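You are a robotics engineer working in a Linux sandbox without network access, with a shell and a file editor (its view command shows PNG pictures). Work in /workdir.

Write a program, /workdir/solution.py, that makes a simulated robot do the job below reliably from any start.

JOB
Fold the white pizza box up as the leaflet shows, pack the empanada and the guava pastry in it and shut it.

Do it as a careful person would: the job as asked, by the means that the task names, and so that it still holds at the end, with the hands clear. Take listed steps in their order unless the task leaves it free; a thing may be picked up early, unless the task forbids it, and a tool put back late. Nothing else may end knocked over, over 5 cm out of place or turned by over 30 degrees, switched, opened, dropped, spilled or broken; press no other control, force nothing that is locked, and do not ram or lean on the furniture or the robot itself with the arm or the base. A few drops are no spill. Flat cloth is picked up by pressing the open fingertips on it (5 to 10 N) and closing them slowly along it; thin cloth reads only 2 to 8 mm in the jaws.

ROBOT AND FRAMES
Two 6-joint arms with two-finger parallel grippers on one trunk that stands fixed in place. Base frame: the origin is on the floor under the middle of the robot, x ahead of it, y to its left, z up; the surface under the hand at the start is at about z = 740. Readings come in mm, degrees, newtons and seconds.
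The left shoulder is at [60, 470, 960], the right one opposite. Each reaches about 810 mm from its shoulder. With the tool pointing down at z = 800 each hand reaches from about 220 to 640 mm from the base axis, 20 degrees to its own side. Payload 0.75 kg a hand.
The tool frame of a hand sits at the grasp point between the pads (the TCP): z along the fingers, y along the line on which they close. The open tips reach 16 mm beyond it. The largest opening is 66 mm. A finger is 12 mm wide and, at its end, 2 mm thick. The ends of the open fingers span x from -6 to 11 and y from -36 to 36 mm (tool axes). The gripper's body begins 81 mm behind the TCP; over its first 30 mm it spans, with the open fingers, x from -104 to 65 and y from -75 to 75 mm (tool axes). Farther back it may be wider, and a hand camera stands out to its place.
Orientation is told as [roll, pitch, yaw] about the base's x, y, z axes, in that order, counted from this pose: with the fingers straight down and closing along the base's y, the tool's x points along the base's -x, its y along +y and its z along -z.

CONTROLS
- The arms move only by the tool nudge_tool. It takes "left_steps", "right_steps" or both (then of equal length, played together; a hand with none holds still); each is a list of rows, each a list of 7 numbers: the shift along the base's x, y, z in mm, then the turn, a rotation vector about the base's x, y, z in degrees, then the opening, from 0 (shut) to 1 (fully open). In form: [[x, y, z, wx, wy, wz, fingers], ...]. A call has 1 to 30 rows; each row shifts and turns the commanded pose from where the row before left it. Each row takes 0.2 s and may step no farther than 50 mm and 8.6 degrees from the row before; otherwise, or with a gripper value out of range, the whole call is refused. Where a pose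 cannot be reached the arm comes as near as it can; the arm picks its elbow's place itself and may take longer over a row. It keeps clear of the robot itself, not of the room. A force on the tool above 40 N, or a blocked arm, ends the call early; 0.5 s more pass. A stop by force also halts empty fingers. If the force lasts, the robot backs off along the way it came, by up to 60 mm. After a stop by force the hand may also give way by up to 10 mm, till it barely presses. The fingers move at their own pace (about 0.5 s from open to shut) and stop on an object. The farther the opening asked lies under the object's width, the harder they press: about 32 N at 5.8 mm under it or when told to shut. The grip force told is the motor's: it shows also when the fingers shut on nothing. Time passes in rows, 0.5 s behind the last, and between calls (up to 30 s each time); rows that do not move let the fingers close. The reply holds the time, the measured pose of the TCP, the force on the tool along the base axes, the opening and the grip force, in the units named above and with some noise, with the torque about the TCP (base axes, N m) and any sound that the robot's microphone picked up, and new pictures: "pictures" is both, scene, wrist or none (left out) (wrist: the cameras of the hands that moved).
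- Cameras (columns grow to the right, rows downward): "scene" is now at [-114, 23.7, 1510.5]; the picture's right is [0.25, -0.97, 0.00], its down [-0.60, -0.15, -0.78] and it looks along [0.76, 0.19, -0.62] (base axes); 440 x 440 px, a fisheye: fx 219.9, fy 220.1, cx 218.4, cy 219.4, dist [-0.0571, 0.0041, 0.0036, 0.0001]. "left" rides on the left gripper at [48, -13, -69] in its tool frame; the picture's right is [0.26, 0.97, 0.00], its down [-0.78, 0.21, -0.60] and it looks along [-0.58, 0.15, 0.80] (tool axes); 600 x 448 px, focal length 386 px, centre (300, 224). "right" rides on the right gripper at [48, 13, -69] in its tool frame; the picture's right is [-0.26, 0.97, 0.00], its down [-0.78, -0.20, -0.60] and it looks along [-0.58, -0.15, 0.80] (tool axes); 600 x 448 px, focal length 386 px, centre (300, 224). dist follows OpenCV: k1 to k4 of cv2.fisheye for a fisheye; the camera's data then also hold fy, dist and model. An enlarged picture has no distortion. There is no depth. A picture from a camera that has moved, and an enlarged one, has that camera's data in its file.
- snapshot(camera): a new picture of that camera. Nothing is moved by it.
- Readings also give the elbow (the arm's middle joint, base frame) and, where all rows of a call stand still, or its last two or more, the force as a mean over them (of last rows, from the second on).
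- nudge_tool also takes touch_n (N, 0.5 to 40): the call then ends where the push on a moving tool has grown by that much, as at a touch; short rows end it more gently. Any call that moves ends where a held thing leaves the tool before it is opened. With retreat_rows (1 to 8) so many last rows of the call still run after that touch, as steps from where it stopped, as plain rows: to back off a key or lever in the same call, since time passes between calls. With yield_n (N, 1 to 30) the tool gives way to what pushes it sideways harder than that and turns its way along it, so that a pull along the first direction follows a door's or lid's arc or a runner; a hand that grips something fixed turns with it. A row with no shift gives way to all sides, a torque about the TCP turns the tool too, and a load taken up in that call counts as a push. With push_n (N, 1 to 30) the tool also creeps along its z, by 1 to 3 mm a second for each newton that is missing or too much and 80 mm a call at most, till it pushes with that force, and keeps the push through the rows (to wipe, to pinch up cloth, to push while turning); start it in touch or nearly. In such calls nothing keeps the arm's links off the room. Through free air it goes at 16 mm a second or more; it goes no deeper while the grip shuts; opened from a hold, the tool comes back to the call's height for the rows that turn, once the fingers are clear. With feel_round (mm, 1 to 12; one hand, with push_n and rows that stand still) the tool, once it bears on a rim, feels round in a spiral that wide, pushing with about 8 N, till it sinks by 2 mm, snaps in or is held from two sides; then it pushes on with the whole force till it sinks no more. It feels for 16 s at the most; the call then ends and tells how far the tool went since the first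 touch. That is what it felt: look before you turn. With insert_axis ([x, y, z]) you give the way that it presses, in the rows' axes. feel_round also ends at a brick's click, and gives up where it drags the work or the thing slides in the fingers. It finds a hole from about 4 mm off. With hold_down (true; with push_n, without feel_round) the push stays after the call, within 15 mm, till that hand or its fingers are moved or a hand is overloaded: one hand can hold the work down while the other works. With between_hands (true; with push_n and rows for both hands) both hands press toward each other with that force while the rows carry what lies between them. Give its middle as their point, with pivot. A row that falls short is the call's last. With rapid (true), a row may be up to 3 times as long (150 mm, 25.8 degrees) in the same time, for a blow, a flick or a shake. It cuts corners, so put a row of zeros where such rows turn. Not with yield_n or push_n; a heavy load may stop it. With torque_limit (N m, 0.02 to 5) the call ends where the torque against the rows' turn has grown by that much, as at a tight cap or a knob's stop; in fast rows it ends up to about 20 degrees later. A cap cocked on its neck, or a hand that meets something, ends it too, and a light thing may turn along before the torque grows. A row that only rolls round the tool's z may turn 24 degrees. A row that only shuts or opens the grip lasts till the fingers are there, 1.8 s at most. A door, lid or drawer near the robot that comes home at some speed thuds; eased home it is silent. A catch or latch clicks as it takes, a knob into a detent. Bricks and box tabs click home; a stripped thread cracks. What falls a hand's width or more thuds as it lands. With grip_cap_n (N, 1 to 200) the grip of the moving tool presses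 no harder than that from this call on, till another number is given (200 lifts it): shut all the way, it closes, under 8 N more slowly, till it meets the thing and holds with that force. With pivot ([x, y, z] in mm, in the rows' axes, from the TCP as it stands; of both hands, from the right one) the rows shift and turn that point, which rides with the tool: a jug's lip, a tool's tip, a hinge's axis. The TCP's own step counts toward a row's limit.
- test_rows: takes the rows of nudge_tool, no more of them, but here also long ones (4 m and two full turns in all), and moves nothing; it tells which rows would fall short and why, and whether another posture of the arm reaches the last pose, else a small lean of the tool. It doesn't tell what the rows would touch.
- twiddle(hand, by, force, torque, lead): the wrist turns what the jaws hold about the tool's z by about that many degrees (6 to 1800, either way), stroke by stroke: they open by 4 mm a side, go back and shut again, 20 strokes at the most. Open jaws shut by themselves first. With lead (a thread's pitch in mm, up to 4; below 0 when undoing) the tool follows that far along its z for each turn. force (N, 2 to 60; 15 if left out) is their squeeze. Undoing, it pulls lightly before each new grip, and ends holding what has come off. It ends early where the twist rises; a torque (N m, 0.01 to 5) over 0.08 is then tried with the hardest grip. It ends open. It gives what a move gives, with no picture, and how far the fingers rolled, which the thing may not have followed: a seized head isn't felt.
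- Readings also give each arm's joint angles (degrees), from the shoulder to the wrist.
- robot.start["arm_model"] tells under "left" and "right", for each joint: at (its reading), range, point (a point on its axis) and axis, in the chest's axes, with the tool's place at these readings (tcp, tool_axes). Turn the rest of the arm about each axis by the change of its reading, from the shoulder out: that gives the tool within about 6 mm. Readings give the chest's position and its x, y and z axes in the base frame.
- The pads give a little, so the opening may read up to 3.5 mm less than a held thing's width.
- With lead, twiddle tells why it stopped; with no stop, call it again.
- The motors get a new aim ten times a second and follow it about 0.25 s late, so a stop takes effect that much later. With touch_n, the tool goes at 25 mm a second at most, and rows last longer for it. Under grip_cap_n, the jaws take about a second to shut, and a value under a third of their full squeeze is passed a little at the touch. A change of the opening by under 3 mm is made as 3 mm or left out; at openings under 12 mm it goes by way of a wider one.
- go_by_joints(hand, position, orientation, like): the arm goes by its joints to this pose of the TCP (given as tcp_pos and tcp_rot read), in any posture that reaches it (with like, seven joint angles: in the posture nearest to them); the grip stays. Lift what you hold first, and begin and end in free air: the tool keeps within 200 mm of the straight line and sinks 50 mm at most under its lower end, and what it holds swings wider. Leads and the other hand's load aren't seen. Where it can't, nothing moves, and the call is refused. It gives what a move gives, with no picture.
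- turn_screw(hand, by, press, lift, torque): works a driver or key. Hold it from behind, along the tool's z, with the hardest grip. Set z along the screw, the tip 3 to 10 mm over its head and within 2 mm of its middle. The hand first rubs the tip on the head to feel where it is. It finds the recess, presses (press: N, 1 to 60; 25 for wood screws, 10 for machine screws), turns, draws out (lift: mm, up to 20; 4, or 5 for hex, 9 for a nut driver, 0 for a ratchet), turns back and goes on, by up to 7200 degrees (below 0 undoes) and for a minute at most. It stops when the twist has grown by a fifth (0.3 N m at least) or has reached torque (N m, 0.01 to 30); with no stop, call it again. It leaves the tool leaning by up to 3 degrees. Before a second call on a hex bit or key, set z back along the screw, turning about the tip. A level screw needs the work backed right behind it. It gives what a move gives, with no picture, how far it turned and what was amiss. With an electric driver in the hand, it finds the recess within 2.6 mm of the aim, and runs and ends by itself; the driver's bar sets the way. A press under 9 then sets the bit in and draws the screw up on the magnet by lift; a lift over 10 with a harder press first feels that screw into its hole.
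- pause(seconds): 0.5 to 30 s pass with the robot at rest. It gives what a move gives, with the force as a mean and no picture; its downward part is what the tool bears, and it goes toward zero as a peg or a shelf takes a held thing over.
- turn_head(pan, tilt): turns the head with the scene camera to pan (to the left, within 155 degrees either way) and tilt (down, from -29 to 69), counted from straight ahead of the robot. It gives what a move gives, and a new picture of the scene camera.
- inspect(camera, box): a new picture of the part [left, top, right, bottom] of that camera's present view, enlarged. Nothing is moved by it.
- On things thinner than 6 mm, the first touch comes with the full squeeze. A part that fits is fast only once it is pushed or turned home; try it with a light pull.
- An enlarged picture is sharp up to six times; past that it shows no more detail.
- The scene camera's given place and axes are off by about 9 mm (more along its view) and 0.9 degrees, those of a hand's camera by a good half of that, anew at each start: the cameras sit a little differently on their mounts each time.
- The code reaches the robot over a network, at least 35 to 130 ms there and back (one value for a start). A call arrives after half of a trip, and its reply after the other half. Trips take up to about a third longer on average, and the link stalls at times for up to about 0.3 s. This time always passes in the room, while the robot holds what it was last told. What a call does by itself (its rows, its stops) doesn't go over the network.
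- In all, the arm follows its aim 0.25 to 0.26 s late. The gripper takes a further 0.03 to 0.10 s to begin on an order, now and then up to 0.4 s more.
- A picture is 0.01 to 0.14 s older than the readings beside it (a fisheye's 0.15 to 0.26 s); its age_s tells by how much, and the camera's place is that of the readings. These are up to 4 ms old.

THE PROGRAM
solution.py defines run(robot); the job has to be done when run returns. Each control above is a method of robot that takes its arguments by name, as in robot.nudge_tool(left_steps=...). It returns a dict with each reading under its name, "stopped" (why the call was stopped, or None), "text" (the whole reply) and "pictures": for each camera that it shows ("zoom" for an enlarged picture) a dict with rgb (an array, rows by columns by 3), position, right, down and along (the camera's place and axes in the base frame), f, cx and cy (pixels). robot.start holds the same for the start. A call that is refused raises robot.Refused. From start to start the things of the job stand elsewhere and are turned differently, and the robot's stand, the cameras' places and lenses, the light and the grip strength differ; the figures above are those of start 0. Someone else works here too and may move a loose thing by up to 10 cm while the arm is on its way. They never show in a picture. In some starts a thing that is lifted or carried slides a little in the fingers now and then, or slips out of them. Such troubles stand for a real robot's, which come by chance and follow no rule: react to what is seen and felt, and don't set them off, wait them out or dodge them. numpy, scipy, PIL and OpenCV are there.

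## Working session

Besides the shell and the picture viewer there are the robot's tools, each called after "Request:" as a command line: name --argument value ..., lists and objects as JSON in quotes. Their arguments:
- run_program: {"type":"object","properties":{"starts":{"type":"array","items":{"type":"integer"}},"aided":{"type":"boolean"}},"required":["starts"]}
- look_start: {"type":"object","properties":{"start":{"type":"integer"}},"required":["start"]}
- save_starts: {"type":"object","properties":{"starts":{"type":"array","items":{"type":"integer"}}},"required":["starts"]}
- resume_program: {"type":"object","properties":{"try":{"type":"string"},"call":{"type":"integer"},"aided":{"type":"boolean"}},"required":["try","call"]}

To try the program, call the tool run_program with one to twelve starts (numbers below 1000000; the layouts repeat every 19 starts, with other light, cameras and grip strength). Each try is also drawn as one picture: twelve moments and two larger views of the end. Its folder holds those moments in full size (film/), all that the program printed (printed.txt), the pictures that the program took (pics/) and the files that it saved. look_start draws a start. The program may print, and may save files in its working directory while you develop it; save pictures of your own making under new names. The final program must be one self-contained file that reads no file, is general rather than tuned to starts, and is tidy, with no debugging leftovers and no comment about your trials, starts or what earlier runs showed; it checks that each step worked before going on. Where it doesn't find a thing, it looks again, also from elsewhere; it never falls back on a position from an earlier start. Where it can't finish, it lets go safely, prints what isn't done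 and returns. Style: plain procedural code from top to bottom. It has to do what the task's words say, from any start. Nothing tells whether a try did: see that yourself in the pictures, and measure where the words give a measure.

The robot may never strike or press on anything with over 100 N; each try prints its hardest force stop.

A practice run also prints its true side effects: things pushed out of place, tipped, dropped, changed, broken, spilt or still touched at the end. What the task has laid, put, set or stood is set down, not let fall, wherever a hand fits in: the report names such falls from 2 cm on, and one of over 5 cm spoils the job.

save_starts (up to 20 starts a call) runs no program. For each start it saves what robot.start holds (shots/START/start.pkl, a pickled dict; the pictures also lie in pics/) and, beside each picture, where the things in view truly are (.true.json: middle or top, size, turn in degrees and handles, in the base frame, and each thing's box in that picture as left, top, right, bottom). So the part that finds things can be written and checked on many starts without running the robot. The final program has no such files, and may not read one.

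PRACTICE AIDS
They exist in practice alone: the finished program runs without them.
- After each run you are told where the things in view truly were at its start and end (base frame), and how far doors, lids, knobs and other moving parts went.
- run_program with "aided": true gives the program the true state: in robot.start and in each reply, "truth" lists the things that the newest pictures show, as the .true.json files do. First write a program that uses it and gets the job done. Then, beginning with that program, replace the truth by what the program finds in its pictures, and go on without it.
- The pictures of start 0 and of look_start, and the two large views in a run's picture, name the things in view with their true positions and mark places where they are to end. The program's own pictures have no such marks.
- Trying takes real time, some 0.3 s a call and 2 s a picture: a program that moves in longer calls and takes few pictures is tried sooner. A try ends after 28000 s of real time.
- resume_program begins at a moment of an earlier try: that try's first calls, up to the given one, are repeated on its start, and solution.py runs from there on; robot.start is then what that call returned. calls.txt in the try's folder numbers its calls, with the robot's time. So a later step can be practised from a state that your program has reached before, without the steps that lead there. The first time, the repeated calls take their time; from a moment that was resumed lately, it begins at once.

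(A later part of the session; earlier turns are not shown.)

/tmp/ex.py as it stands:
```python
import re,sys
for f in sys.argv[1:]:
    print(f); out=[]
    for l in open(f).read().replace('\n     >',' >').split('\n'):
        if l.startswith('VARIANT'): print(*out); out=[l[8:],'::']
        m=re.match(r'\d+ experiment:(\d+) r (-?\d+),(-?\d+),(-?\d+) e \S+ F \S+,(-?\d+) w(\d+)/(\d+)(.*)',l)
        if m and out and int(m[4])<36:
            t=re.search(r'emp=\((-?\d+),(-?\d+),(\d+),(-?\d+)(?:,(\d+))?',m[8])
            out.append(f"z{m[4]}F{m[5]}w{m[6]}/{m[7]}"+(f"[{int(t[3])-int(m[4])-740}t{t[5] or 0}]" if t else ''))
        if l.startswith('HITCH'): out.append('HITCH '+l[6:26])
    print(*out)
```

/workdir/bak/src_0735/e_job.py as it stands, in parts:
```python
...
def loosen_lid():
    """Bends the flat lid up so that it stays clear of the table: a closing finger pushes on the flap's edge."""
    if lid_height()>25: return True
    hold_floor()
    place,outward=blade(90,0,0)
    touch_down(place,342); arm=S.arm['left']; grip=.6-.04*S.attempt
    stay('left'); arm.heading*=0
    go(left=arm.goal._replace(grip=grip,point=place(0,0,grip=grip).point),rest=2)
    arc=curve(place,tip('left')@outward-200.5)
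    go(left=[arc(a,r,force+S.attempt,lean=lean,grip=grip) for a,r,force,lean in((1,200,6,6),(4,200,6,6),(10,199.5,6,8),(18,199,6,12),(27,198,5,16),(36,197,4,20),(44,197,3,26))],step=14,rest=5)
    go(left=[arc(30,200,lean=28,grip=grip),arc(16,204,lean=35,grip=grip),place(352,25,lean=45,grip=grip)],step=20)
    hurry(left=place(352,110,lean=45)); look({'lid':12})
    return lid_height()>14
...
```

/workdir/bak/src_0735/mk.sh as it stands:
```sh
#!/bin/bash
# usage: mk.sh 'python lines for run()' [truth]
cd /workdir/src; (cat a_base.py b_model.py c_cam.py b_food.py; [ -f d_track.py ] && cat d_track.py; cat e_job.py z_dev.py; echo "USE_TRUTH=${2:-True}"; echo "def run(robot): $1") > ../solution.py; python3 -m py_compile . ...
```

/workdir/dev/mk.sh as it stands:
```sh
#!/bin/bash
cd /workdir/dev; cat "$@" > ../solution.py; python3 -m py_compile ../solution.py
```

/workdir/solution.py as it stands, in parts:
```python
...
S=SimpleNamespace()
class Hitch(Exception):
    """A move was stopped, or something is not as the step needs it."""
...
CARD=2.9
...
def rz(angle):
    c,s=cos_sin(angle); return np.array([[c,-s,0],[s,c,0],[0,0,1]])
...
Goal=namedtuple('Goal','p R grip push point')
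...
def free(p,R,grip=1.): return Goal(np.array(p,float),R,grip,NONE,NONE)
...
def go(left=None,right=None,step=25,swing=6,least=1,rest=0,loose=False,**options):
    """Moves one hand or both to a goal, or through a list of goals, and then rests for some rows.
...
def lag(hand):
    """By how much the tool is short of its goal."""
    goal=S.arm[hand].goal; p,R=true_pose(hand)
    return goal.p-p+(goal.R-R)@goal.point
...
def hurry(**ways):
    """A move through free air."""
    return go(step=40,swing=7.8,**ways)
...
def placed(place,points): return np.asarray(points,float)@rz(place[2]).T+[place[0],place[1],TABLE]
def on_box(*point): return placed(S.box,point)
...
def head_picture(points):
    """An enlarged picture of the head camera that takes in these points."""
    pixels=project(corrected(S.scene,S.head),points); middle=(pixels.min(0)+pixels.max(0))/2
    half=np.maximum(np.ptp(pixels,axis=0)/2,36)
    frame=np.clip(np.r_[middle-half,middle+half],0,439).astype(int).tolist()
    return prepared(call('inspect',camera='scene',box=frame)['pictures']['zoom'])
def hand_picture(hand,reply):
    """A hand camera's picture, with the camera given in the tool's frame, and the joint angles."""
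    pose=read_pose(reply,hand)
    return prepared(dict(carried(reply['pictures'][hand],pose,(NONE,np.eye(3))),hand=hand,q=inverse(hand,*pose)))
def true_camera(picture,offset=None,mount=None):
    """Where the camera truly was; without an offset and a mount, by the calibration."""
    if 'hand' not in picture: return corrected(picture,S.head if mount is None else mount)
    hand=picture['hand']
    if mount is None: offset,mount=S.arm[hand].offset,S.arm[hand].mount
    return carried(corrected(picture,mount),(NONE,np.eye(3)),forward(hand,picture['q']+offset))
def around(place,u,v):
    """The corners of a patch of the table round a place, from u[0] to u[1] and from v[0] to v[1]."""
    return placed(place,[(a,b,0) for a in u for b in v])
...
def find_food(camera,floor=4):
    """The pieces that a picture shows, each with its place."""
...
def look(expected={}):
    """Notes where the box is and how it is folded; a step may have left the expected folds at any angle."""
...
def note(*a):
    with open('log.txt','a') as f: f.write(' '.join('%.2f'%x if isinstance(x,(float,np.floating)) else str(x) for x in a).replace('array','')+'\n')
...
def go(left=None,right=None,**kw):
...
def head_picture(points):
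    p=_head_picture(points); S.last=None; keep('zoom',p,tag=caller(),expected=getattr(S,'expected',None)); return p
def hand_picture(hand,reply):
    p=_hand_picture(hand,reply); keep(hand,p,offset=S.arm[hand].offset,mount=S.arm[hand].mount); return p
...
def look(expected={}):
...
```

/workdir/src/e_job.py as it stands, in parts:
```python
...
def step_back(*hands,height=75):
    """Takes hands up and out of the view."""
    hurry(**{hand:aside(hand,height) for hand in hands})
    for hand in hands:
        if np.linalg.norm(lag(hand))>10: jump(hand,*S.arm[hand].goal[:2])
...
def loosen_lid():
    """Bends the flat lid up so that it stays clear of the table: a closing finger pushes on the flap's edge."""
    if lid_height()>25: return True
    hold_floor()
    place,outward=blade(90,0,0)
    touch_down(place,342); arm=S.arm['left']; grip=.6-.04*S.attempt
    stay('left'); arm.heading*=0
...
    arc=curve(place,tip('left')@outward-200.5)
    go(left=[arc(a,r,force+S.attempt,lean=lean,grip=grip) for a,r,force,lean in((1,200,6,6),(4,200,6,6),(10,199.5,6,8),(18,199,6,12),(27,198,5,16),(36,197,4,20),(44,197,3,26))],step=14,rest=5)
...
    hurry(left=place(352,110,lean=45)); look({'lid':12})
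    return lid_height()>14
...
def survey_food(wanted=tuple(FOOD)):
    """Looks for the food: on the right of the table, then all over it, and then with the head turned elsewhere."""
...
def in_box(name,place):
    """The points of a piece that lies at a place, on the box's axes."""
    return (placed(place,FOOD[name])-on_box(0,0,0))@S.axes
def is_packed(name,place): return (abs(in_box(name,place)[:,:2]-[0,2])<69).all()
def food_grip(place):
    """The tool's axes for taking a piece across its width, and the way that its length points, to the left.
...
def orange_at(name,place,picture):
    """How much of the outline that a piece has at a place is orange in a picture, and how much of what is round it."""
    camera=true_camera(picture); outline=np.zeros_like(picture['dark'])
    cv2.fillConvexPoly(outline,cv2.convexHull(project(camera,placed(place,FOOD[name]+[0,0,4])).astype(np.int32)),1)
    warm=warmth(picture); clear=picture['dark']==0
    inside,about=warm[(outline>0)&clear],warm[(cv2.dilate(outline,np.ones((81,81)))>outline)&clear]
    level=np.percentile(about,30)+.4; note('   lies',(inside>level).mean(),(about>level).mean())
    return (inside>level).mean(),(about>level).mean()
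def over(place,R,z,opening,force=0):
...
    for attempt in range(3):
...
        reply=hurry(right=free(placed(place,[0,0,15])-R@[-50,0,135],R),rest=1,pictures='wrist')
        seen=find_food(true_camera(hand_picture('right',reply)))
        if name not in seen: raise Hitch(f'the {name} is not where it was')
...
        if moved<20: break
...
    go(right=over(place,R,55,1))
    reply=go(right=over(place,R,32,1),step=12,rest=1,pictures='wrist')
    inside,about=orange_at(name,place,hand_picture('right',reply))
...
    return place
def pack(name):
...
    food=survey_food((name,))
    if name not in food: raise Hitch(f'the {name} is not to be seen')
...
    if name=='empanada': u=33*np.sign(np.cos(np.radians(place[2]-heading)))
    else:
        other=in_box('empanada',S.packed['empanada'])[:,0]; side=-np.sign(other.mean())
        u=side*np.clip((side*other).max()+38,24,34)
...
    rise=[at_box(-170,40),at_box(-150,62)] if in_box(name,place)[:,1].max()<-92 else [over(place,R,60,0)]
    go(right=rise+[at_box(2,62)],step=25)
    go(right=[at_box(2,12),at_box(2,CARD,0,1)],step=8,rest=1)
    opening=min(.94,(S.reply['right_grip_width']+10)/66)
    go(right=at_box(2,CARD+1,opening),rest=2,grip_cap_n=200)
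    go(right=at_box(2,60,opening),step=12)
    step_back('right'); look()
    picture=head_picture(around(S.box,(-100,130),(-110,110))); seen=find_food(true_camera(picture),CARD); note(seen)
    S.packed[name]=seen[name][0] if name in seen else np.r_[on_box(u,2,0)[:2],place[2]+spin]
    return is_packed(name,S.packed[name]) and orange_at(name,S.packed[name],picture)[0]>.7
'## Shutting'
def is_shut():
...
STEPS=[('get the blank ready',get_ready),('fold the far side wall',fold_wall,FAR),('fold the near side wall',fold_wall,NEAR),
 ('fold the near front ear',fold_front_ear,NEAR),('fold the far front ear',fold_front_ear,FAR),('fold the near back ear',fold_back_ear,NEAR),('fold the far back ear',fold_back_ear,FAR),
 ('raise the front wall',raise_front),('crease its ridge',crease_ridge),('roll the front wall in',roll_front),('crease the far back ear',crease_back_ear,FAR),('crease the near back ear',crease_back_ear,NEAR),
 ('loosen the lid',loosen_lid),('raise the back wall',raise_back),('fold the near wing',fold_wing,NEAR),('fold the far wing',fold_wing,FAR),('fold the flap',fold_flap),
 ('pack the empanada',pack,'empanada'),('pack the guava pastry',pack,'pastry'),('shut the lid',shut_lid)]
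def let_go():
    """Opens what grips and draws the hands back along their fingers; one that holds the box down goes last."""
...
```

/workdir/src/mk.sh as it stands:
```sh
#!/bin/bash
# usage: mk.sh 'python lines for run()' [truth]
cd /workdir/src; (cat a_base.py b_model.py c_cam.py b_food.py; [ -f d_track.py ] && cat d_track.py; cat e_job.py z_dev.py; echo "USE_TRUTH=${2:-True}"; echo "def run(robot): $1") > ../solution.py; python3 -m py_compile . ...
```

```bash
cd /workdir/src; grep -h "lies" ../runs/10[57]*/log.txt | sort | awk '{print $2"/"$3}' | tr '\n' ' '; echo; python3 - <<'E'
s=open('e_job.py').read()
a=s.index("def pack(name):"); b=s.index("'## Shutting'")
new='''def over(place,R,z,opening,force=0):
    """The goal that has the lower fingertip at a height over a place."""
    tips=np.array([3.4,0,16])
    return Goal(placed(place,[0,0,z+33*abs(R[2,1])+1.5])-R@tips,R,opening,np.array([0,0,-force]),tips)
def check_jaws(name):
    """It is a hitch unless the right jaws are as far apart as a piece is wide."""
    if not 40<S.reply['right_grip_width']<58: raise Hitch(f'the {name} is not in the jaws')
def take(name,place):
    """Looks at a piece from close by, feels for what it lies on and lifts it gently by its sides; gives where it lay."""
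    for attempt in range(3):
        R,_=food_grip(place)
        reply=hurry(right=free(placed(place,[0,0,15])-R@[-50,0,135],R),rest=1,pictures='wrist')
        seen=find_food(true_camera(hand_picture('right',reply)))
        if name not in seen: raise Hitch(f'the {name} is not where it was')
        moved=np.linalg.norm(seen[name][0][:2]-place[:2]); place=seen[name][0]; note(name,seen[name])
        if moved<20: break
    R,_=food_grip(place)
    go(right=over(place,R,55,1))
    reply=go(right=over(place,R,32,1),step=12,rest=1,pictures='wrist')
    inside,about=orange_at(name,place,hand_picture('right',reply))
    if inside<.85-.04*S.attempt or about>.6+.06*S.attempt: raise Hitch(f'the {name} has been moved')
    idle=go(right=over(place,R,13,1),step=7,rest=1)['right_wrist_force'][2]
    for z in range(7,-9,-3):
        if go(right=over(place,R,z,1,1.5),step=4,rest=1)['right_wrist_force'][2]>idle+4.5: break
    z-=lag('right')[2]+1
    go(right=over(place,R,z,0,1),rest=9,grip_cap_n=5)
    if S.reply['right_grip_width']>(56.5 if name=='empanada' else 48): go(right=over(place,R,z+1.5,0),rest=6)
    check_jaws(name)
    go(right=[over(place,R,z+10,0),over(place,R,40,0)],step=8,rest=1)
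    check_jaws(name)
    return place
def pack(name):
    """Carries a piece low to the box and sets it down on its side of the floor."""
    food=survey_food((name,))
    if name not in food: raise Hitch(f'the {name} is not to be seen')
    if S.attempt>1 and is_packed(name,food[name]):
        S.packed[name]=food[name]; return True
    place=take(name,food[name]); look()
    R,heading=food_grip(place); spin=S.box[2]+90-heading
    if name=='empanada': u=33*np.sign(np.cos(np.radians(place[2]-heading)))
    else:
        other=in_box('empanada',S.packed['empanada'])[:,0]; side=-np.sign(other.mean())
        u=side*np.clip((side*other).max()+38,24,34)
    def at_box(v,z,opening=0,force=0): return over([*on_box(u,v,0)[:2],0],rz(spin)@R,z,opening,force)
    rise=[at_box(-170,40),at_box(-150,62)] if in_box(name,place)[:,1].max()<-92 else [over(place,R,60,0)]
    go(right=rise+[at_box(2,62)],step=25)
    go(right=[at_box(2,12),at_box(2,CARD,0,1)],step=8,rest=1)
    opening=min(.94,(S.reply['right_grip_width']+10)/66)
    go(right=at_box(2,CARD+1,opening),rest=2,grip_cap_n=200)
    go(right=at_box(2,60,opening),step=12)
    step_back('right'); look()
    picture=head_picture(around(S.box,(-100,130),(-110,110))); seen=find_food(true_camera(picture),CARD); note(seen)
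    S.packed[name]=seen[name][0] if name in seen else np.r_[on_box(u,2,0)[:2],place[2]+spin]
    return is_packed(name,S.packed[name]) and orange_at(name,S.packed[name],picture)[0]>.7
'''
s=s[:a]+new+s[b:]
s=s.replace("point=place(0,0,grip=grip).point),rest=2)","point=place(0,0,grip=grip).point),rest=3,grip_cap_n=15)")
s=s.replace("place(352,25,lean=45,grip=grip)],step=20)","place(352,25,lean=45,grip=grip)],step=20,grip_cap_n=200)")
open('e_job.py','w').write(s)
E
grep -n "\bover\b" e_job.py | head -30; grep -n "grip_cap_n" *.py
cat > x_grip.py <<'E'
def experiment():
    S.attempt=0
    for name in ['empanada','pastry']*5:
      try:
        note('VARIANT',name)
        place=take(name,survey_food((name,))[name]); R,_=food_grip(place)
        go(right=[over(place+[0,dy,0],R,25,0) for dy in(-20,20,-20,20,-20,20,0)],step=20)
        go(right=[over(place,R,12,0),over(place,R,4,0,1)],step=8,rest=1)
        go(right=over(place,R,5,1),rest=2,grip_cap_n=200)
        go(right=over(place,R,60,1),step=12); step_back('right')
      except Hitch as h: note('HITCH',h); let_go()
    return True
STEPS[1]=('experiment',experiment)
E
./mk.sh "dev_run(robot,0,1,1)" False; cat x_grip.py >> ../solution.py
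```

```text
0.01/0.06 0.04/0.26 0.46/0.45 0.85/0.16 0.87/0.16 0.89/0.04 0.91/0.07 0.91/0.11 0.91/0.30 0.92/0.00 0.92/0.04 0.92/0.05 0.92/0.05 0.92/0.16 0.92/0.16 0.92/0.28 0.93/0.22 0.94/0.00 0.94/0.04 0.94/0.19 0.95/0.00 0.95/0.02 0.95/0.02 0.95/0.04 0.95/0.04 0.95/0.05 0.95/0.06 0.95/0.09 0.95/0.09 0.95/0.09 0.95/0.09 0.95/0.12 0.95/0.13 0.95/0.17 0.95/0.17 0.96/0.05 0.96/0.10 0.96/0.13 0.96/0.29 0.97/0.05 0.97/0.10 0.97/0.13 0.97/0.15 0.97/0.16 0.97/0.17 0.97/0.30 0.98/0.02 0.98/0.05 0.98/0.06 0.98/0.07 0.98/0.08 0.98/0.17 0.98/0.17 0.98/0.17 0.98/0.23 0.98/0.24 0.98/0.29 0.98/0.31 0.99/0.05 0.99/0.06 0.99/0.09 0.99/0.11 0.99/0.12 0.99/0.18 0.99/0.20 0.99/0.22 0.99/0.23 0.99/0.38 1.00/0.06 1.00/0.07 1.00/0.07 1.00/0.22 1.00/0.25 1.00/0.30 1.00/0.31 1.00/0.35 1.00/0.37 1.00/0.38 1.00/0.38 1.00/0.38 1.00/0.39 
2:def press(hand,u,v,force,R,over=70):
4:    return [raised(hand,over)]+[at((u,v,z),R) for z in(over,22,7)]+[at((u,v,CARD),R,push=(0,0,-force*f)) for f in(.4,.8,1)]
123:    """Raises a side wall and presses it far over for a while, so that it springs back to about upright."""
134:    over=[arc(a,36,0,push,lean=20,grip=.5) for a,push in((100,3),(120,4),(135,6),(145,7))]
135:    go(left=[arc(60,38,2,lean=20),arc(80,36,lean=20)]+over,right=braced('right',NONE),step=9,rest=2)
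174:'## The front wall, which rolls over the ears'
183:    """The same for the inner wall, which is curled over by a further angle."""
240:    """Rolls the inner wall down over the ears and clamps it to the front wall until its tabs click into the floor."""
263:    """The right hand's goal over the front wall, with its inner fingertip at (v, z)."""
279:    """Presses a back ear well over, so that it stays square to its wall and the back wall can close on it."""
331:    """Takes a wing of the lid by its end and twists it far over, so that it springs back to square."""
347:    """Takes the flap and bends it over while the lid is laid back, which leaves the box open for packing."""
366:    """Looks for the food: on the right of the table, then all over it, and then with the head turned elsewhere."""
395:def over(place,R,z,opening,force=0):
396:    """The goal that has the lower fingertip at a height over a place."""
412:    go(right=over(place,R,55,1))
413:    reply=go(right=over(place,R,32,1),step=12,rest=1,pictures='wrist')
416:    idle=go(right=over(place,R,13,1),step=7,rest=1)['right_wrist_force'][2]
418:        if go(right=over(place,R,z,1,1.5),step=4,rest=1)['right_wrist_force'][2]>idle+4.5: break
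420:    go(right=over(place,R,z,0,1),rest=9,grip_cap_n=5)
421:    if S.reply['right_grip_width']>(56.5 if name=='empanada' else 48): go(right=over(place,R,z+1.5,0),rest=6)
423:    go(right=[over(place,R,z+10,0),over(place,R,40,0)],step=8,rest=1)
438:    def at_box(v,z,opening=0,force=0): return over([*on_box(u,v,0)[:2],0],rz(spin)@R,z,opening,force)
439:    rise=[at_box(-170,40),at_box(-150,62)] if in_box(name,place)[:,1].max()<-92 else [over(place,R,60,0)]
e_job.py:255:        if 'click' in go(right=clamp(-83,12,-6,0),rest=4,grip_cap_n=200,loose=True)['text']: return True
e_job.py:256:        return S.reply['right_grip_width']<12 and any('click' in go(right=clamp(-85,12,-4,0,force),least=2,rest=6,grip_cap_n=squeeze,loose=True)['text'] for squeeze,force in((14,4),(11,6),(9,8),(7,8)))
e_job.py:258:    go(right=clamp(-83,16,0,.5),rest=2,grip_cap_n=200,loose=True)
e_job.py:305:    go(left=arm.goal._replace(grip=grip,point=place(0,0,grip=grip).point),rest=3,grip_cap_n=15)
e_job.py:308:    go(left=[arc(30,200,lean=28,grip=grip),arc(16,204,lean=35,grip=grip),place(352,25,lean=45,grip=grip)],step=20,grip_cap_n=200)
e_job.py:420:    go(right=over(place,R,z,0,1),rest=9,grip_cap_n=5)
e_job.py:443:    go(right=at_box(2,CARD+1,opening),rest=2,grip_cap_n=200)
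e_job.py:509:                go(grip_cap_n=200,rest=3,**{hand:arm.goal._replace(grip=1.*holding_card(hand))})
x_grip.py:15:        go(right=over(4+dz,0,force),rest=9,grip_cap_n=cap)
x_grip.py:20:        go(right=over(5+dz,1),rest=2,grip_cap_n=200)
```

```bash
cd /workdir/src; sed -i '395,445s/\bover(/food_goal(/g' e_job.py; sed -i 's/\bover(/food_goal(/g' x_grip.py; sed -n 395,398p e_job.py; ./mk.sh "dev_run(robot,0,1,1)" False; cat x_grip.py >> ../solution.py; python3 -m py_compile ../solution.py
```

```text
def food_goal(place,R,z,opening,force=0):
    """The goal that has the lower fingertip at a height over a place."""
    tips=np.array([3.4,0,16])
    return Goal(placed(place,[0,0,z+33*abs(R[2,1])+1.5])-R@tips,R,opening,np.array([0,0,-force]),tips)
```

Request:
run_program --starts '[138,114,121,146]' --aided true

```text
start 138: the program ran to its end; ended at 286 s after 154 calls; force stops 0; side effects: none; picture: runs/108_start138/film.png
truly, at the start (base frame, mm): white pizza box middle [305.0, 177.0, 741.0], turned 43.0 degrees; empanada middle [463.0, -180.0, 755.0], turned 101.0 degrees; white pizza box inside top [304.0, 178.0, 743.0], turned 43.0 degrees; guava pastry middle [364.0, -189.0, 755.0], turned 91.0 degrees; white pizza box left side middle [228.0, 105.0, 741.0], turned to 0.0 degrees (shut 90.0, open 0.0); white pizza box left front ear middle [305.0, 23.0, 741.0], turned to -0.0 degrees (shut 90.0, open 0.0); white pizza box front wall middle [381.0, 96.0, 741.0], turned to -0.0 degrees (shut 90.0, open 0.0); white pizza box wall top middle [400.0, 76.0, 741.0], turned to -0.0 degrees (shut 90.0, open 0.0); small baking sheet middle [413.0, -185.0, 744.0], turned 95.0 degrees; white pizza box inner wall middle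 [418.0, 56.0, 741.0], turned to -0.0 degrees (shut 90.0, open 0.0); white pizza box back wall middle [229.0, 258.0, 741.0], turned to -0.0 degrees (shut 90.0, open 0.0); white pizza box right side middle [382.0, 249.0, 741.0], turned to -0.0 degrees (shut 90.0, open 0.0); white pizza box right front ear middle [459.0, 167.0, 741.0], turned to -0.0 degrees (shut 90.0, open 0.0); white pizza box right back ear middle [307.0, 329.0, 741.0], turned to 0.0 degrees (shut 90.0, open 0.0); white pizza box lid middle [157.0, 335.0, 741.0], turned to -0.0 degrees (shut 90.0, open 0.0); white pizza box right lid wing middle [225.0, 402.0, 741.0], turned to 0.0 degrees (shut 90.0, open 0.0)
truly, at the end (base frame, mm): white pizza box middle [347.0, 163.0, 742.0], turned 5.0 degrees; empanada middle [461.0, -174.0, 755.0], turned 99.0 degrees; white pizza box inside top [347.0, 165.0, 743.0], turned 5.0 degrees; guava pastry middle [386.0, -174.0, 755.0], turned 91.0 degrees; white pizza box right lid wing middle [424.0, 390.0, 742.0], turned to 0.1 degrees (shut 90.0, open 0.0); small baking sheet middle [416.0, -172.0, 744.0], turned 95.0 degrees; white pizza box lid middle [329.0, 379.0, 741.0], turned to 0.0 degrees (shut 90.0, open 0.0); white pizza box lid flap middle [320.0, 479.0, 742.0], turned to 0.0 degrees (shut 90.0, open 0.0); white pizza box right back ear middle [443.0, 282.0, 742.0], turned to 0.7 degrees (shut 90.0, open 0.0); white pizza box back wall middle [338.0, 274.0, 742.0], turned to 0.0 degrees (shut 90.0, open 0.0); white pizza box left lid wing middle [233.0, 374.0, 742.0], turned to 0.1 degrees (shut 90.0, open 0.0); white pizza box left back ear middle [233.0, 264.0, 742.0], turned to 0.3 degrees (shut 90.0, open 0.0); white pizza box right side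 middle [452.0, 172.0, 742.0], turned to 0.4 degrees (shut 90.0, open 0.0); sauce lid middle [430.0, 702.0, 754.0], turned -90.0 degrees; pot divider middle [485.0, 740.0, 766.0], turned -90.0 degrees; white pizza box left side middle [242.0, 154.0, 742.0], turned to 0.3 degrees (shut 90.0, open 0.0)
truly, parts that move: white pizza box left side turns from 90 (shut) to 0 (open) degrees: 0 at the start, 0 to 0.3 on the way, 0.3 at the end; white pizza box left front ear turns from 90 (shut) to 0 (open) degrees: -0 at the start, -0 to -0 on the way, 0 at the end; white pizza box front wall turns from 90 (shut) to 0 (open) degrees: -0 at the start, -0.1 to -0 on the way, -0.1 at the end; white pizza box wall top turns from 90 (shut) to 0 (open) degrees: -0 at the start, -0 to 0.7 on the way, 0.7 at the end; white pizza box inner wall turns from 90 (shut) to 0 (open) degrees: -0 at the start, -0 to 0.3 on the way, 0.3 at the end; white pizza box back wall turns from 90 (shut) to 0 (open) degrees: -0 at the start, -0 to 0.1 on the way, 0 at the end; white pizza box right side turns from 90 (shut) to 0 (open) degrees: -0 at the start, -0 to 0.4 on the way, 0.4 at the end; white pizza box right front ear turns from 90 (shut) to 0 (open) degrees: -0 at the start, -0 to -0 on the way, 0 at the end

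start 114: the program ran to its end; ended at 321 s after 173 calls; force stops 0; side effects: none; picture: runs/108_start114/film.png
truly, at the start (base frame, mm): white pizza box middle [483.0, 73.0, 741.0], turned -9.0 degrees; empanada middle [377.0, -240.0, 755.0], turned -78.0 degrees; white pizza box inside top [484.0, 75.0, 743.0], turned -9.0 degrees; guava pastry middle [477.0, -230.0, 755.0], turned -88.0 degrees; white pizza box left side middle [379.0, 90.0, 741.0], turned to 0.0 degrees (shut 90.0, open 0.0); white pizza box left back ear middle [397.0, 199.0, 741.0], turned to 0.0 degrees (shut 90.0, open 0.0); white pizza box left front ear middle [361.0, -21.0, 741.0], turned to -0.0 degrees (shut 90.0, open 0.0); small baking sheet middle [427.0, -235.0, 744.0], turned -84.0 degrees; white pizza box inner wall middle [457.0, -90.0, 741.0], turned to 0.0 degrees (shut 90.0, open 0.0); white pizza box back wall middle [501.0, 183.0, 741.0], turned to -0.0 degrees (shut 90.0, open 0.0); white pizza box wall top middle [461.0, -63.0, 741.0], turned to -0.0 degrees (shut 90.0, open 0.0); white pizza box front wall middle [466.0, -36.0, 741.0], turned to -0.0 degrees (shut 90.0, open 0.0); white pizza box left lid wing middle [425.0, 305.0, 741.0], turned to 0.0 degrees (shut 90.0, open 0.0); white pizza box lid middle [518.0, 287.0, 741.0], turned to 0.0 degrees (shut 90.0, open 0.0); white pizza box right side middle [588.0, 56.0, 741.0], turned to 0.0 degrees (shut 90.0, open 0.0); white pizza box right back ear middle [605.0, 165.0, 741.0], turned to 0.0 degrees (shut 90.0, open 0.0)
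truly, at the end (base frame, mm): white pizza box middle [367.0, 135.0, 742.0], turned -2.0 degrees; empanada middle [394.0, -242.0, 755.0], turned -78.0 degrees; white pizza box inside top [367.0, 137.0, 743.0], turned -2.0 degrees; guava pastry middle [486.0, -234.0, 755.0], turned -86.0 degrees; white pizza box lid flap middle [379.0, 452.0, 741.0], turned to -0.0 degrees (shut 90.0, open 0.0); white pizza box lid middle [375.0, 352.0, 741.0], turned to 0.0 degrees (shut 90.0, open 0.0); white pizza box right lid wing middle [471.0, 351.0, 742.0], turned to 0.0 degrees (shut 90.0, open 0.0); white pizza box left lid wing middle [280.0, 358.0, 742.0], turned to 0.2 degrees (shut 90.0, open 0.0); small baking sheet middle [435.0, -233.0, 744.0], turned -84.0 degrees; white pizza box back wall middle [371.0, 246.0, 742.0], turned to -0.0 degrees (shut 90.0, open 0.0); white pizza box right back ear middle [477.0, 242.0, 742.0], turned to 0.0 degrees (shut 90.0, open 0.0); white pizza box left back ear middle [266.0, 249.0, 742.0], turned to 0.1 degrees (shut 90.0, open 0.0); sauce lid middle [480.0, 652.0, 754.0], turned -90.0 degrees; drying board middle [485.0, 690.0, 751.0], turned -90.0 degrees; white pizza box right side middle [473.0, 132.0, 742.0], turned to 0.0 degrees (shut 90.0, open 0.0); carrier lid middle [305.0, 710.0, 748.0], turned -90.0 degrees
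truly, parts that move: white pizza box left side turns from 90 (shut) to 0 (open) degrees: 0 at the start, 0 to 0.1 on the way, 0.1 at the end; white pizza box left back ear turns from 90 (shut) to 0 (open) degrees: 0 at the start, 0 to 0.1 on the way, 0.1 at the end; white pizza box left front ear turns from 90 (shut) to 0 (open) degrees: -0 at the start, -0 to -0 on the way, 0 at the end; white pizza box inner wall turns from 90 (shut) to 0 (open) degrees: 0 at the start, 0 to 0 on the way, 0 at the end; white pizza box back wall turns from 90 (shut) to 0 (open) degrees: -0 at the start, -0.1 to -0 on the way, -0 at the end; white pizza box wall top turns from 90 (shut) to 0 (open) degrees: -0 at the start, -0 to 0.2 on the way, 0.2 at the end; white pizza box front wall turns from 90 (shut) to 0 (open) degrees: -0 at the start, -0 to -0 on the way, -0 at the end; white pizza box left lid wing turns from 90 (shut) to 0 (open) degrees: 0 at the start, 0 to 0.2 on the way, 0.2 at the end

start 121: the program ran to its end; ended at 301 s after 159 calls; force stops 0; side effects: none; picture: runs/108_start121/film.png
truly, at the start (base frame, mm): white pizza box middle [339.0, 181.0, 741.0], turned -19.0 degrees; empanada middle [492.0, -68.0, 755.0], turned 139.0 degrees; white pizza box inside top [339.0, 183.0, 743.0], turned -19.0 degrees; guava pastry middle [418.0, -136.0, 755.0], turned 129.0 degrees; white pizza box back wall middle [375.0, 286.0, 741.0], turned to -0.0 degrees (shut 90.0, open 0.0); white pizza box right back ear middle [474.0, 251.0, 741.0], turned to 0.0 degrees (shut 90.0, open 0.0); white pizza box lid middle [409.0, 386.0, 741.0], turned to 0.0 degrees (shut 90.0, open 0.0); white pizza box left back ear middle [275.0, 320.0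, 741.0], turned to 0.0 degrees (shut 90.0, open 0.0); white pizza box right side middle [439.0, 147.0, 741.0], turned to 0.0 degrees (shut 90.0, open 0.0); white pizza box right lid wing middle [501.0, 358.0, 741.0], turned to 0.0 degrees (shut 90.0, open 0.0); white pizza box left side middle [239.0, 216.0, 741.0], turned to 0.0 degrees (shut 90.0, open 0.0); white pizza box left lid wing middle [320.0, 420.0, 741.0], turned to 0.0 degrees (shut 90.0, open 0.0); white pizza box inner wall middle [285.0, 25.0, 741.0], turned to 0.0 degrees (shut 90.0, open 0.0); white pizza box wall top middle [294.0, 51.0, 741.0], turned to -0.0 degrees (shut 90.0, open 0.0); white pizza box front wall middle [303.0, 77.0, 741.0], turned to -0.0 degrees (shut 90.0, open 0.0); white pizza box lid flap middle [442.0, 481.0, 741.0], turned to 0.0 degrees (shut 90.0, open 0.0)
truly, at the end (base frame, mm): white pizza box middle [341.0, 151.0, 742.0], turned -7.0 degrees; empanada middle [487.0, -71.0, 755.0], turned 134.0 degrees; white pizza box inside top [342.0, 152.0, 743.0], turned -7.0 degrees; guava pastry middle [418.0, -133.0, 755.0], turned 129.0 degrees; white pizza box lid flap middle [378.0, 466.0, 741.0], turned to -0.0 degrees (shut 90.0, open 0.0); white pizza box lid middle [366.0, 366.0, 741.0], turned to 0.0 degrees (shut 90.0, open 0.0); white pizza box right lid wing middle [461.0, 358.0, 742.0], turned to 0.5 degrees (shut 90.0, open 0.0); white pizza box left lid wing middle [271.0, 380.0, 742.0], turned to 0.1 degrees (shut 90.0, open 0.0); white pizza box back wall middle [354.0, 261.0, 742.0], turned to -0.0 degrees (shut 90.0, open 0.0); white pizza box right back ear middle [459.0, 248.0, 742.0], turned to 0.1 degrees (shut 90.0, open 0.0); white pizza box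 left back ear middle [249.0, 272.0, 742.0], turned to 0.1 degrees (shut 90.0, open 0.0); small baking sheet middle [466.0, -89.0, 744.0], turned 133.0 degrees; pizza box leaflet middle [710.0, 272.0, 873.0], turned -90.0 degrees; white pizza box right side middle [446.0, 139.0, 742.0], turned to 0.1 degrees (shut 90.0, open 0.0); white pizza box inner wall middle [323.0, -13.0, 742.0], turned to 0.0 degrees (shut 90.0, open 0.0); white pizza box left side middle [236.0, 163.0, 742.0], turned to 0.1 degrees (shut 90.0, open 0.0)
truly, parts that move: white pizza box back wall turns from 90 (shut) to 0 (open) degrees: -0 at the start, -0 to -0 on the way, -0 at the end; white pizza box right back ear turns from 90 (shut) to 0 (open) degrees: 0 at the start, 0 to 0.1 on the way, 0.1 at the end; white pizza box lid turns from 90 (shut) to 0 (open) degrees: 0 at the start, 0 to 0 on the way, 0 at the end; white pizza box left back ear turns from 90 (shut) to 0 (open) degrees: 0 at the start, 0 to 0.1 on the way, 0.1 at the end; white pizza box right side turns from 90 (shut) to 0 (open) degrees: 0 at the start, 0 to 0.1 on the way, 0.1 at the end; white pizza box right lid wing turns from 90 (shut) to 0 (open) degrees: 0 at the start, 0 to 0.5 on the way, 0.5 at the end; white pizza box left side turns from 90 (shut) to 0 (open) degrees: 0 at the start, 0 to 0.1 on the way, 0.1 at the end; white pizza box left lid wing turns from 90 (shut) to 0 (open) degrees: 0 at the start, 0 to 0.1 on the way, 0.1 at the end

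start 146: the program ran to its end; ended at 325 s after 182 calls; force stops 0; side effects: none; picture: runs/108_start146/film.png
truly, at the start (base frame, mm): white pizza box middle [297.0, 134.0, 741.0], turned 18.0 degrees; empanada middle [475.0, -210.0, 755.0], turned -72.0 degrees; white pizza box inside top [297.0, 136.0, 743.0], turned 18.0 degrees; guava pastry middle [573.0, -189.0, 755.0], turned -82.0 degrees; white pizza box right side middle [398.0, 166.0, 741.0], turned to 0.0 degrees (shut 90.0, open 0.0); white pizza box right back ear middle [364.0, 271.0, 741.0], turned to 0.0 degrees (shut 90.0, open 0.0); white pizza box back wall middle [263.0, 239.0, 741.0], turned to -0.0 degrees (shut 90.0, open 0.0); white pizza box right front ear middle [432.0, 59.0, 741.0], turned to -0.0 degrees (shut 90.0, open 0.0); white pizza box front wall middle [331.0, 29.0, 741.0], turned to -0.0 degrees (shut 90.0, open 0.0); white pizza box wall top middle [340.0, 2.0, 741.0], turned to -0.0 degrees (shut 90.0, open 0.0); white pizza box left side middle [197.0, 102.0, 741.0], turned to 0.0 degrees (shut 90.0, open 0.0); white pizza box inner wall middle [348.0, -23.0, 741.0], turned to 0.0 degrees (shut 90.0, open 0.0); white pizza box right lid wing middle [321.0, 372.0, 741.0], turned to 0.0 degrees (shut 90.0, open 0.0); pizza box leaflet middle [660.0, 212.0, 873.0], turned -84.0 degrees; white pizza box lid middle [231.0, 340.0, 741.0], turned to -0.0 degrees (shut 90.0, open 0.0); white pizza box left front ear middle [231.0, -5.0, 741.0], turned to -0.0 degrees (shut 90.0, open 0.0)
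truly, at the end (base frame, mm): white pizza box middle [338.0, 140.0, 742.0], turned 8.0 degrees; empanada middle [476.0, -211.0, 755.0], turned -72.0 degrees; white pizza box inside top [338.0, 142.0, 743.0], turned 8.0 degrees; guava pastry middle [564.0, -191.0, 755.0], turned -82.0 degrees; white pizza box right lid wing middle [403.0, 371.0, 742.0], turned to 0.2 degrees (shut 90.0, open 0.0); white pizza box lid flap middle [295.0, 455.0, 741.0], turned to -0.0 degrees (shut 90.0, open 0.0); white pizza box lid middle [309.0, 355.0, 741.0], turned to 0.0 degrees (shut 90.0, open 0.0); white pizza box right back ear middle [428.0, 264.0, 742.0], turned to 0.1 degrees (shut 90.0, open 0.0); white pizza box back wall middle [323.0, 250.0, 742.0], turned to -0.0 degrees (shut 90.0, open 0.0); white pizza box left lid wing middle [214.0, 345.0, 742.0], turned to 0.1 degrees (shut 90.0, open 0.0); small baking sheet middle [530.0, -196.0, 744.0], turned -78.0 degrees; white pizza box left back ear middle [219.0, 235.0, 742.0], turned to 0.1 degrees (shut 90.0, open 0.0); sauce lid middle [430.0, 702.0, 754.0], turned -90.0 degrees; white pizza box right side middle [443.0, 155.0, 742.0], turned to 0.1 degrees (shut 90.0, open 0.0); pizza box leaflet middle [660.0, 212.0, 873.0], turned -84.0 degrees; pot divider middle [485.0, 740.0, 766.0], turned -90.0 degrees
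truly, parts that move: white pizza box right side turns from 90 (shut) to 0 (open) degrees: 0 at the start, 0 to 0.1 on the way, 0.1 at the end; white pizza box right back ear turns from 90 (shut) to 0 (open) degrees: 0 at the start, 0 to 0.1 on the way, 0.1 at the end; white pizza box back wall turns from 90 (shut) to 0 (open) degrees: -0 at the start, -0 to -0 on the way, -0 at the end; white pizza box right front ear turns from 90 (shut) to 0 (open) degrees: -0 at the start, -0 to 0.2 on the way, 0.2 at the end; white pizza box front wall turns from 90 (shut) to 0 (open) degrees: -0 at the start, -0 to -0 on the way, 0 at the end; white pizza box wall top turns from 90 (shut) to 0 (open) degrees: -0 at the start, -0 to 0.1 on the way, 0.1 at the end; white pizza box left side turns from 90 (shut) to 0 (open) degrees: 0 at the start, 0 to 0.2 on the way, 0.2 at the end; white pizza box inner wall turns from 90 (shut) to 0 (open) degrees: 0 at the start, 0 to 0 on the way, 0 at the end
```

```bash
cd /workdir/runs; sed -i 's/experiment:(\\d+)/(?:take|experiment):(\\d+)/; s/int(m\[4\])<36/int(m[4])<46 and not(29<int(m[4])<35)/; s/r'"'"'emp=/r'"'"'(?:emp|pas)=/' /tmp/ex.py; python3 /tmp/ex.py 108_*/log.txt | sed 's/\/0 / /g' | cut -c1-200
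```

```text
108_start114/log.txt

empanada :: z13F4w66 z7F4w66 z5F3w66 z2F7w66 z2F13w66 z3F1w54/5[12t0] z41F-7w54/5[11t0] z26F-6w54/5[11t0] z4F4w54/5[12t0] z6F-6w66/0
pastry :: z13F4w66 z6F4w66 z3F4w66 z2F7w66 z2F9w66 z2F0w45/4[14t0] z41F-6w45/3[13t0] z24F-6w45/3[13t0] z4F5w44/4[12t0] z3F-5w66/0
empanada :: z13F4w66 z6F4w66 z4F4w66 z3F8w66 z2F14w66 z3F0w55/5[12t0] z41F-8w55/4[12t0] z25F-5w55/4[12t0] z3F4w55/4[13t0] z4F-6w66/0
pastry :: z11F4w66 z4F4w66 z2F4w66 z2F8w65 z2F12w65 z2F0w45/4 z41F-5w44/3[13t0] z23F-5w45/3[13t0] z2F4w44/4[14t0] z2F-5w66/0
empanada :: z13F4w66 z6F4w66 z4F3w66 z3F9w65 z2F8w54/5[13t0] z41F-8w54/5[11t0] z26F-6w54/5[11t0] z3F6w54/5[12t1] z5F-6w66/0
pastry :: z11F4w66 z5F4w66 z2F4w66 z2F8w66 z2F10w66 z2F-2w45/4[14t0] z41F-6w45/4[12t1] z23F-5w45/3[13t0] z2F5w45/3[13t0] z2F-6w66/0
empanada :: z12F4w66 z5F4w66 z3F6w66 z2F10w65 z2F12w55/4[13t0] z40F-8w55/4[11t0] z24F-6w55/4[12t0] z3F4w55/4[12t1] z5F-7w66/0
pastry :: z11F3w66 z3F3w66 z2F6w66 z2F11w65 z1F8w47/4[14t0] z39F-7w45/3[13t0] z24F-6w44/3[9t5] z3F6w44/5[12t0] z2F-6w66/0[13t0]
empanada :: z12F4w66 z5F3w66 z3F6w66 z2F13w65 z2F11w55/5[13t0] z39F-7w55/4[12t1] z23F-5w55/5[12t0] z2F4w54/5[13t0] z4F-7w66/0
pastry :: z11F4w66 z3F4w66 z2F7w66 z2F9w65 z1F9w48/4[14t0] z39F-8w44/3[13t1] z23F-6w44/3[13t1] z2F4w44/3[14t0] z2F-5w66/0[13t0]
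108_start121/log.txt

empanada :: HITCH the empanada has bee
pastry :: z13F4w66 z6F4w66 z5F8w66 z5F10w65 z5F0w43/5 z38F-7w43/5[11t1] z22F-6w43/5[11t1] z5F8w43/5[10t0] z5F-4w66/0[10t0]
empanada :: z15F3w66 z5F5w66/0[10t0] z4F7w66 z4F9w66 z5F7w55/4[10t0] z35F-6w55/4[10t1] z21F-5w55/4[10t1] z5F7w55/5[10t0] z5F-2w66/0[10t0]
pastry :: z12F3w66 z5F5w66 z5F7w65 z4F12w65 z5F-0w46/2 z39F-7w46/3[11t0] z21F-6w46/3[11t1] z5F9w44/3[10t0] z5F-3w65/0[10t0]
empanada :: HITCH the empanada has bee
pastry :: z12F4w65 z5F4w65 z5F6w65 z5F11w65 z5F0w43/4 z39F-7w44/4[11t1] z22F-6w44/4[11t1] z5F7w44/4[10t0] z5F-4w66/0[10t0]
empanada :: z13F4w66 z7F5w66/0[10t8] z6F5w66/0[9t0] z6F10w66 z7F1w54/6[8t0] z36F-7w54/6[9t1] z22F-5w54/6[9t1] z6F9w55/6[9t0] z6F-2w66/0[9t0]
pastry :: z12F4w66 z5F4w66 z5F8w66 z5F12w65 z5F1w44/4 z37F-8w44/4[11t1] z22F-5w44/4[11t1] z5F7w44/5[10t0] z5F-4w66/0
empanada :: HITCH the empanada has bee
pastry :: z13F4w66 z7F4w66 z5F6w66 z4F11w66 z5F0w43/4 z39F-7w43/5[10t1] z23F-5w43/5[11t0] z5F5w43/4[10t0] z5F-5w66/0
108_start138/log.txt

empanada :: z11F4w66 z9F10w66 z9F8w55/3 z40F-6w55/3[6t0] z23F-5w54/6[6t1] z9F12w55/6[6t0] z9F-3w65/0[6t0]
pastry :: z13F3w66 z9F8w65 z9F7w46/4[6t0] z43F-6w45/4[8t0] z27F-5w45/3[8t0] z8F13w44/5[7t0] z9F-5w66/0[6t0]
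empanada :: z10F3w66 z10F8w66 z9F5w55/6[6t0] z39F-6w55/6[7t0] z24F-5w55/6[7t0] z10F12w55/6[5t0] z9F-3w66/0[6t0]
pastry :: HITCH the pastry has been 
empanada :: z13F3w66 z9F10w65 z9F8w55/5 z40F-6w55/4[6t1] z24F-5w55/5[6t1] z9F13w55/5[6t0] z10F-2w66/0
pastry :: z14F3w66 z9F6w66 z9F13w66 z9F-0w44/4 z42F-6w44/5[7t0] z25F-6w44/4[7t0] z9F14w44/4[6t0] z8F-4w66/0[7t0]
empanada :: z12F3w65 z10F9w65 z10F9w55/6 z39F-6w55/5[7t1] z23F-5w55/6[5t1] z9F14w55/6[6t0] z9F-2w66/0[6t0]
pastry :: z13F4w66 z9F10w65 z9F7w45/3[6t0] z41F-6w45/3[7t1] z22F-6w45/3[7t1] z9F17w45/4[6t0] z9F-2w66/0[6t0]
empanada :: z12F3w66 z10F12w65 z10F2w55/6 z39F-7w55/5[6t1] z24F-5w55/6[6t0] z9F13w55/6[6t0] z9F-3w66/0[6t0]
pastry :: z12F4w66 z9F10w65/0[6t0] z9F8w47/3[6t0] z40F-7w46/2[8t1] z23F-5w45/4[3t4] z9F14w45/5[6t0] z9F-4w66/0[6t0]
108_start146/log.txt

empanada :: z13F4w66 z5F3w66 z3F4w66 z1F5w66 z1F10w66 z2F0w54/6[13t0] z40F-6w54/6[13t0] z24F-6w54/5[13t0] z4F3w54/6[13t0] z4F-4w66/0[11t0]
pastry :: z13F4w66 z4F3w66 z3F4w66 z0F4w66 z1F6w66 z0F9w66 z1F0w44/4[15t0] z37F-7w44/4[14t0] z22F-5w44/4[14t0] z2F3w44/5[15t0] z2F-5w66/0[13t0]
empanada :: z13F4w66 z6F4w66 z2F4w66 z2F7w66 z1F10w66/1 z2F0w54/6[14t0] z40F-6w54/6[13t0] z24F-6w54/6[13t0] z3F4w54/6[13t0] z3F-5w66/0
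pastry :: z13F3w66 z4F3w66 z1F4w66 z1F5w66 z1F8w66 z1F5w46/3[14t0] z38F-6w46/3[15t1] z22F-5w46/2[14t3] z3F6w46/3[14t3] z3F-3w66/0[12t0]
empanada :: z15F4w66 z6F3w66 z3F4w66 z2F6w66 z1F12w66 z2F2w54/6 z39F-6w54/6[14t1] z25F-5w54/6[13t0] z4F2w54/6[13t0] z4F-6w66/0[11t0]
pastry :: z13F2w66 z8F4w66 z5F4w66 z1F3w66 z1F7w66 z0F5w46/3[15t0] z38F-7w45/2[14t0] z22F-6w45/3[15t0] z2F4w45/2[15t0] z3F-5w66/0[12t0]
empanada :: z15F4w66 z7F4w66 z4F4w66 z2F5w66 z2F10w66 z1F-0w54/6 z40F-7w54/6[13t1] z25F-6w54/6[13t0] z3F4w54/6[14t0] z4F-6w66/0[11t0]
pastry :: z12F3w66 z5F4w66 z1F3w66 z1F4w66 z0F6w66 z0F8w66 z1F0w44/4[15t0] z38F-7w44/4[14t1] z24F-5w44/4[15t0] z3F3w44/5[15t0] z4F-4w66/0[11t0]
empanada :: z15F4w66 z7F3w66 z5F4w66 z2F4w66 z2F8w66 z2F12w66 z2F-1w54/5 z42F-7w54/5[13t0] z26F-5w54/4[13t0] z5F3w54/4[14t0] z6F-3w66/0[9t0]
pastry :: z15F2w66 z6F4w66 z3F4w66 z1F4w66 z1F5w66/1 z1F9w66/1 z1F0w44/4 z41F-6w44/4[15t0] z23F-5w44/4[15t1] z3F3w44/4[15t0] z4F-4w66/0[11t0]
```

```bash
cd /workdir/runs; grep -B4 -A1 "lies" 108_start121/log.txt | grep -v "^--" | head -24 | cut -c1-140; grep -B3 "HITCH" 108_start138/log.txt | cut -c1-140; for d in 108_*; do grep -h lies $d/log.txt | awk '{printf $2"/"$3" "}'; echo; done; ls 108_start121/right_*
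```

```text
20 take:4 r 232,-264,114 e -10,-7,-15 F 6,3,2 w66/0
empanada (([481.6, -67.8, 133.4]), 2.153945458984227)
21 take:10 r 165,-211,50 e -3,-2,-7 F 16,13,-3 w66/0
22 take:11 r 167,-209,31 e -1,-0,-3 F 6,5,4 w66/0
   lies 0.83 0.31
HITCH the empanada has been moved
32 take:4 r 170,-337,128 e -1,-0,-1 F -13,-7,-0 w66/0
pastry (([ 418.2, -128.6,  129.7]), 0.4363632531178479)
33 take:10 r 111,-276,56 e -0,-0,-1 F 4,3,3 w66/0
34 take:11 r 110,-276,32 e -1,-0,-1 F 3,3,4 w66/0
   lies 1.00 0.20
35 take:14 r 110,-277,13 e -1,-1,-2 F -4,-5,4 w66/0
47 take:4 r 228,-266,120 e -12,-8,-9 F 4,2,3 w66/0
empanada (([481.5, -64.6, 136.2]), 0.9979561766926829)
48 take:10 r 166,-207,51 e -2,-2,-6 F 16,15,-3 w66/0
49 take:11 r 166,-206,31 e -1,-0,-3 F 1,1,4 w66/0
   lies 0.96 0.06
50 take:14 r 167,-205,15 e -0,1,-0 F 3,5,3 w66/0
62 take:4 r 166,-338,127 e -2,-0,-2 F -12,-9,-1 w66/0
pastry (([ 415.7, -128.9,  129.6]), 0.48230983904204955)
63 take:10 r 108,-277,54 e -1,-0,-2 F 3,2,4 w66/0
64 take:11 r 108,-277,31 e -1,-0,-2 F 1,1,3 w66/0
   lies 1.00 0.19
65 take:14 r 108,-277,12 e -1,-1,-2 F -4,-4,3 w66/0
     > pas=(395,-177,755,91,0)
67 take:11 r -13,-348,33 e -1,0,-1 F 3,1,4 w66/0
   lies 0.48 0.44
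HITCH the pastry has been moved
0.95/0.13 0.98/0.07 0.94/0.13 0.98/0.07 0.95/0.11 0.97/0.08 0.95/0.11 0.97/0.08 0.95/0.11 0.97/0.08 
0.83/0.31 1.00/0.20 0.96/0.06 1.00/0.19 0.81/0.33 1.00/0.20 0.91/0.13 1.00/0.21 0.76/0.38 1.00/0.21 
1.00/0.08 1.00/0.38 0.99/0.07 0.48/0.44 0.99/0.07 1.00/0.11 0.99/0.07 1.00/0.28 0.99/0.09 1.00/0.13 
0.94/0.10 0.97/0.03 0.95/0.10 0.98/0.02 0.95/0.10 0.97/0.03 0.95/0.09 0.97/0.03 0.94/0.10 0.95/0.03 
108_start121/right_014.pkl
108_start121/right_015.pkl
108_start121/right_016.pkl
108_start121/right_020.pkl
108_start121/right_022.pkl
108_start121/right_032.pkl
108_start121/right_034.pkl
108_start121/right_047.pkl
108_start121/right_049.pkl
108_start121/right_062.pkl
108_start121/right_064.pkl
108_start121/right_077.pkl
108_start121/right_079.pkl
108_start121/right_089.pkl
108_start121/right_091.pkl
108_start121/right_104.pkl
108_start121/right_106.pkl
108_start121/right_119.pkl
108_start121/right_121.pkl
108_start121/right_134.pkl
108_start121/right_136.pkl
108_start121/right_146.pkl
108_start121/right_148.pkl
```

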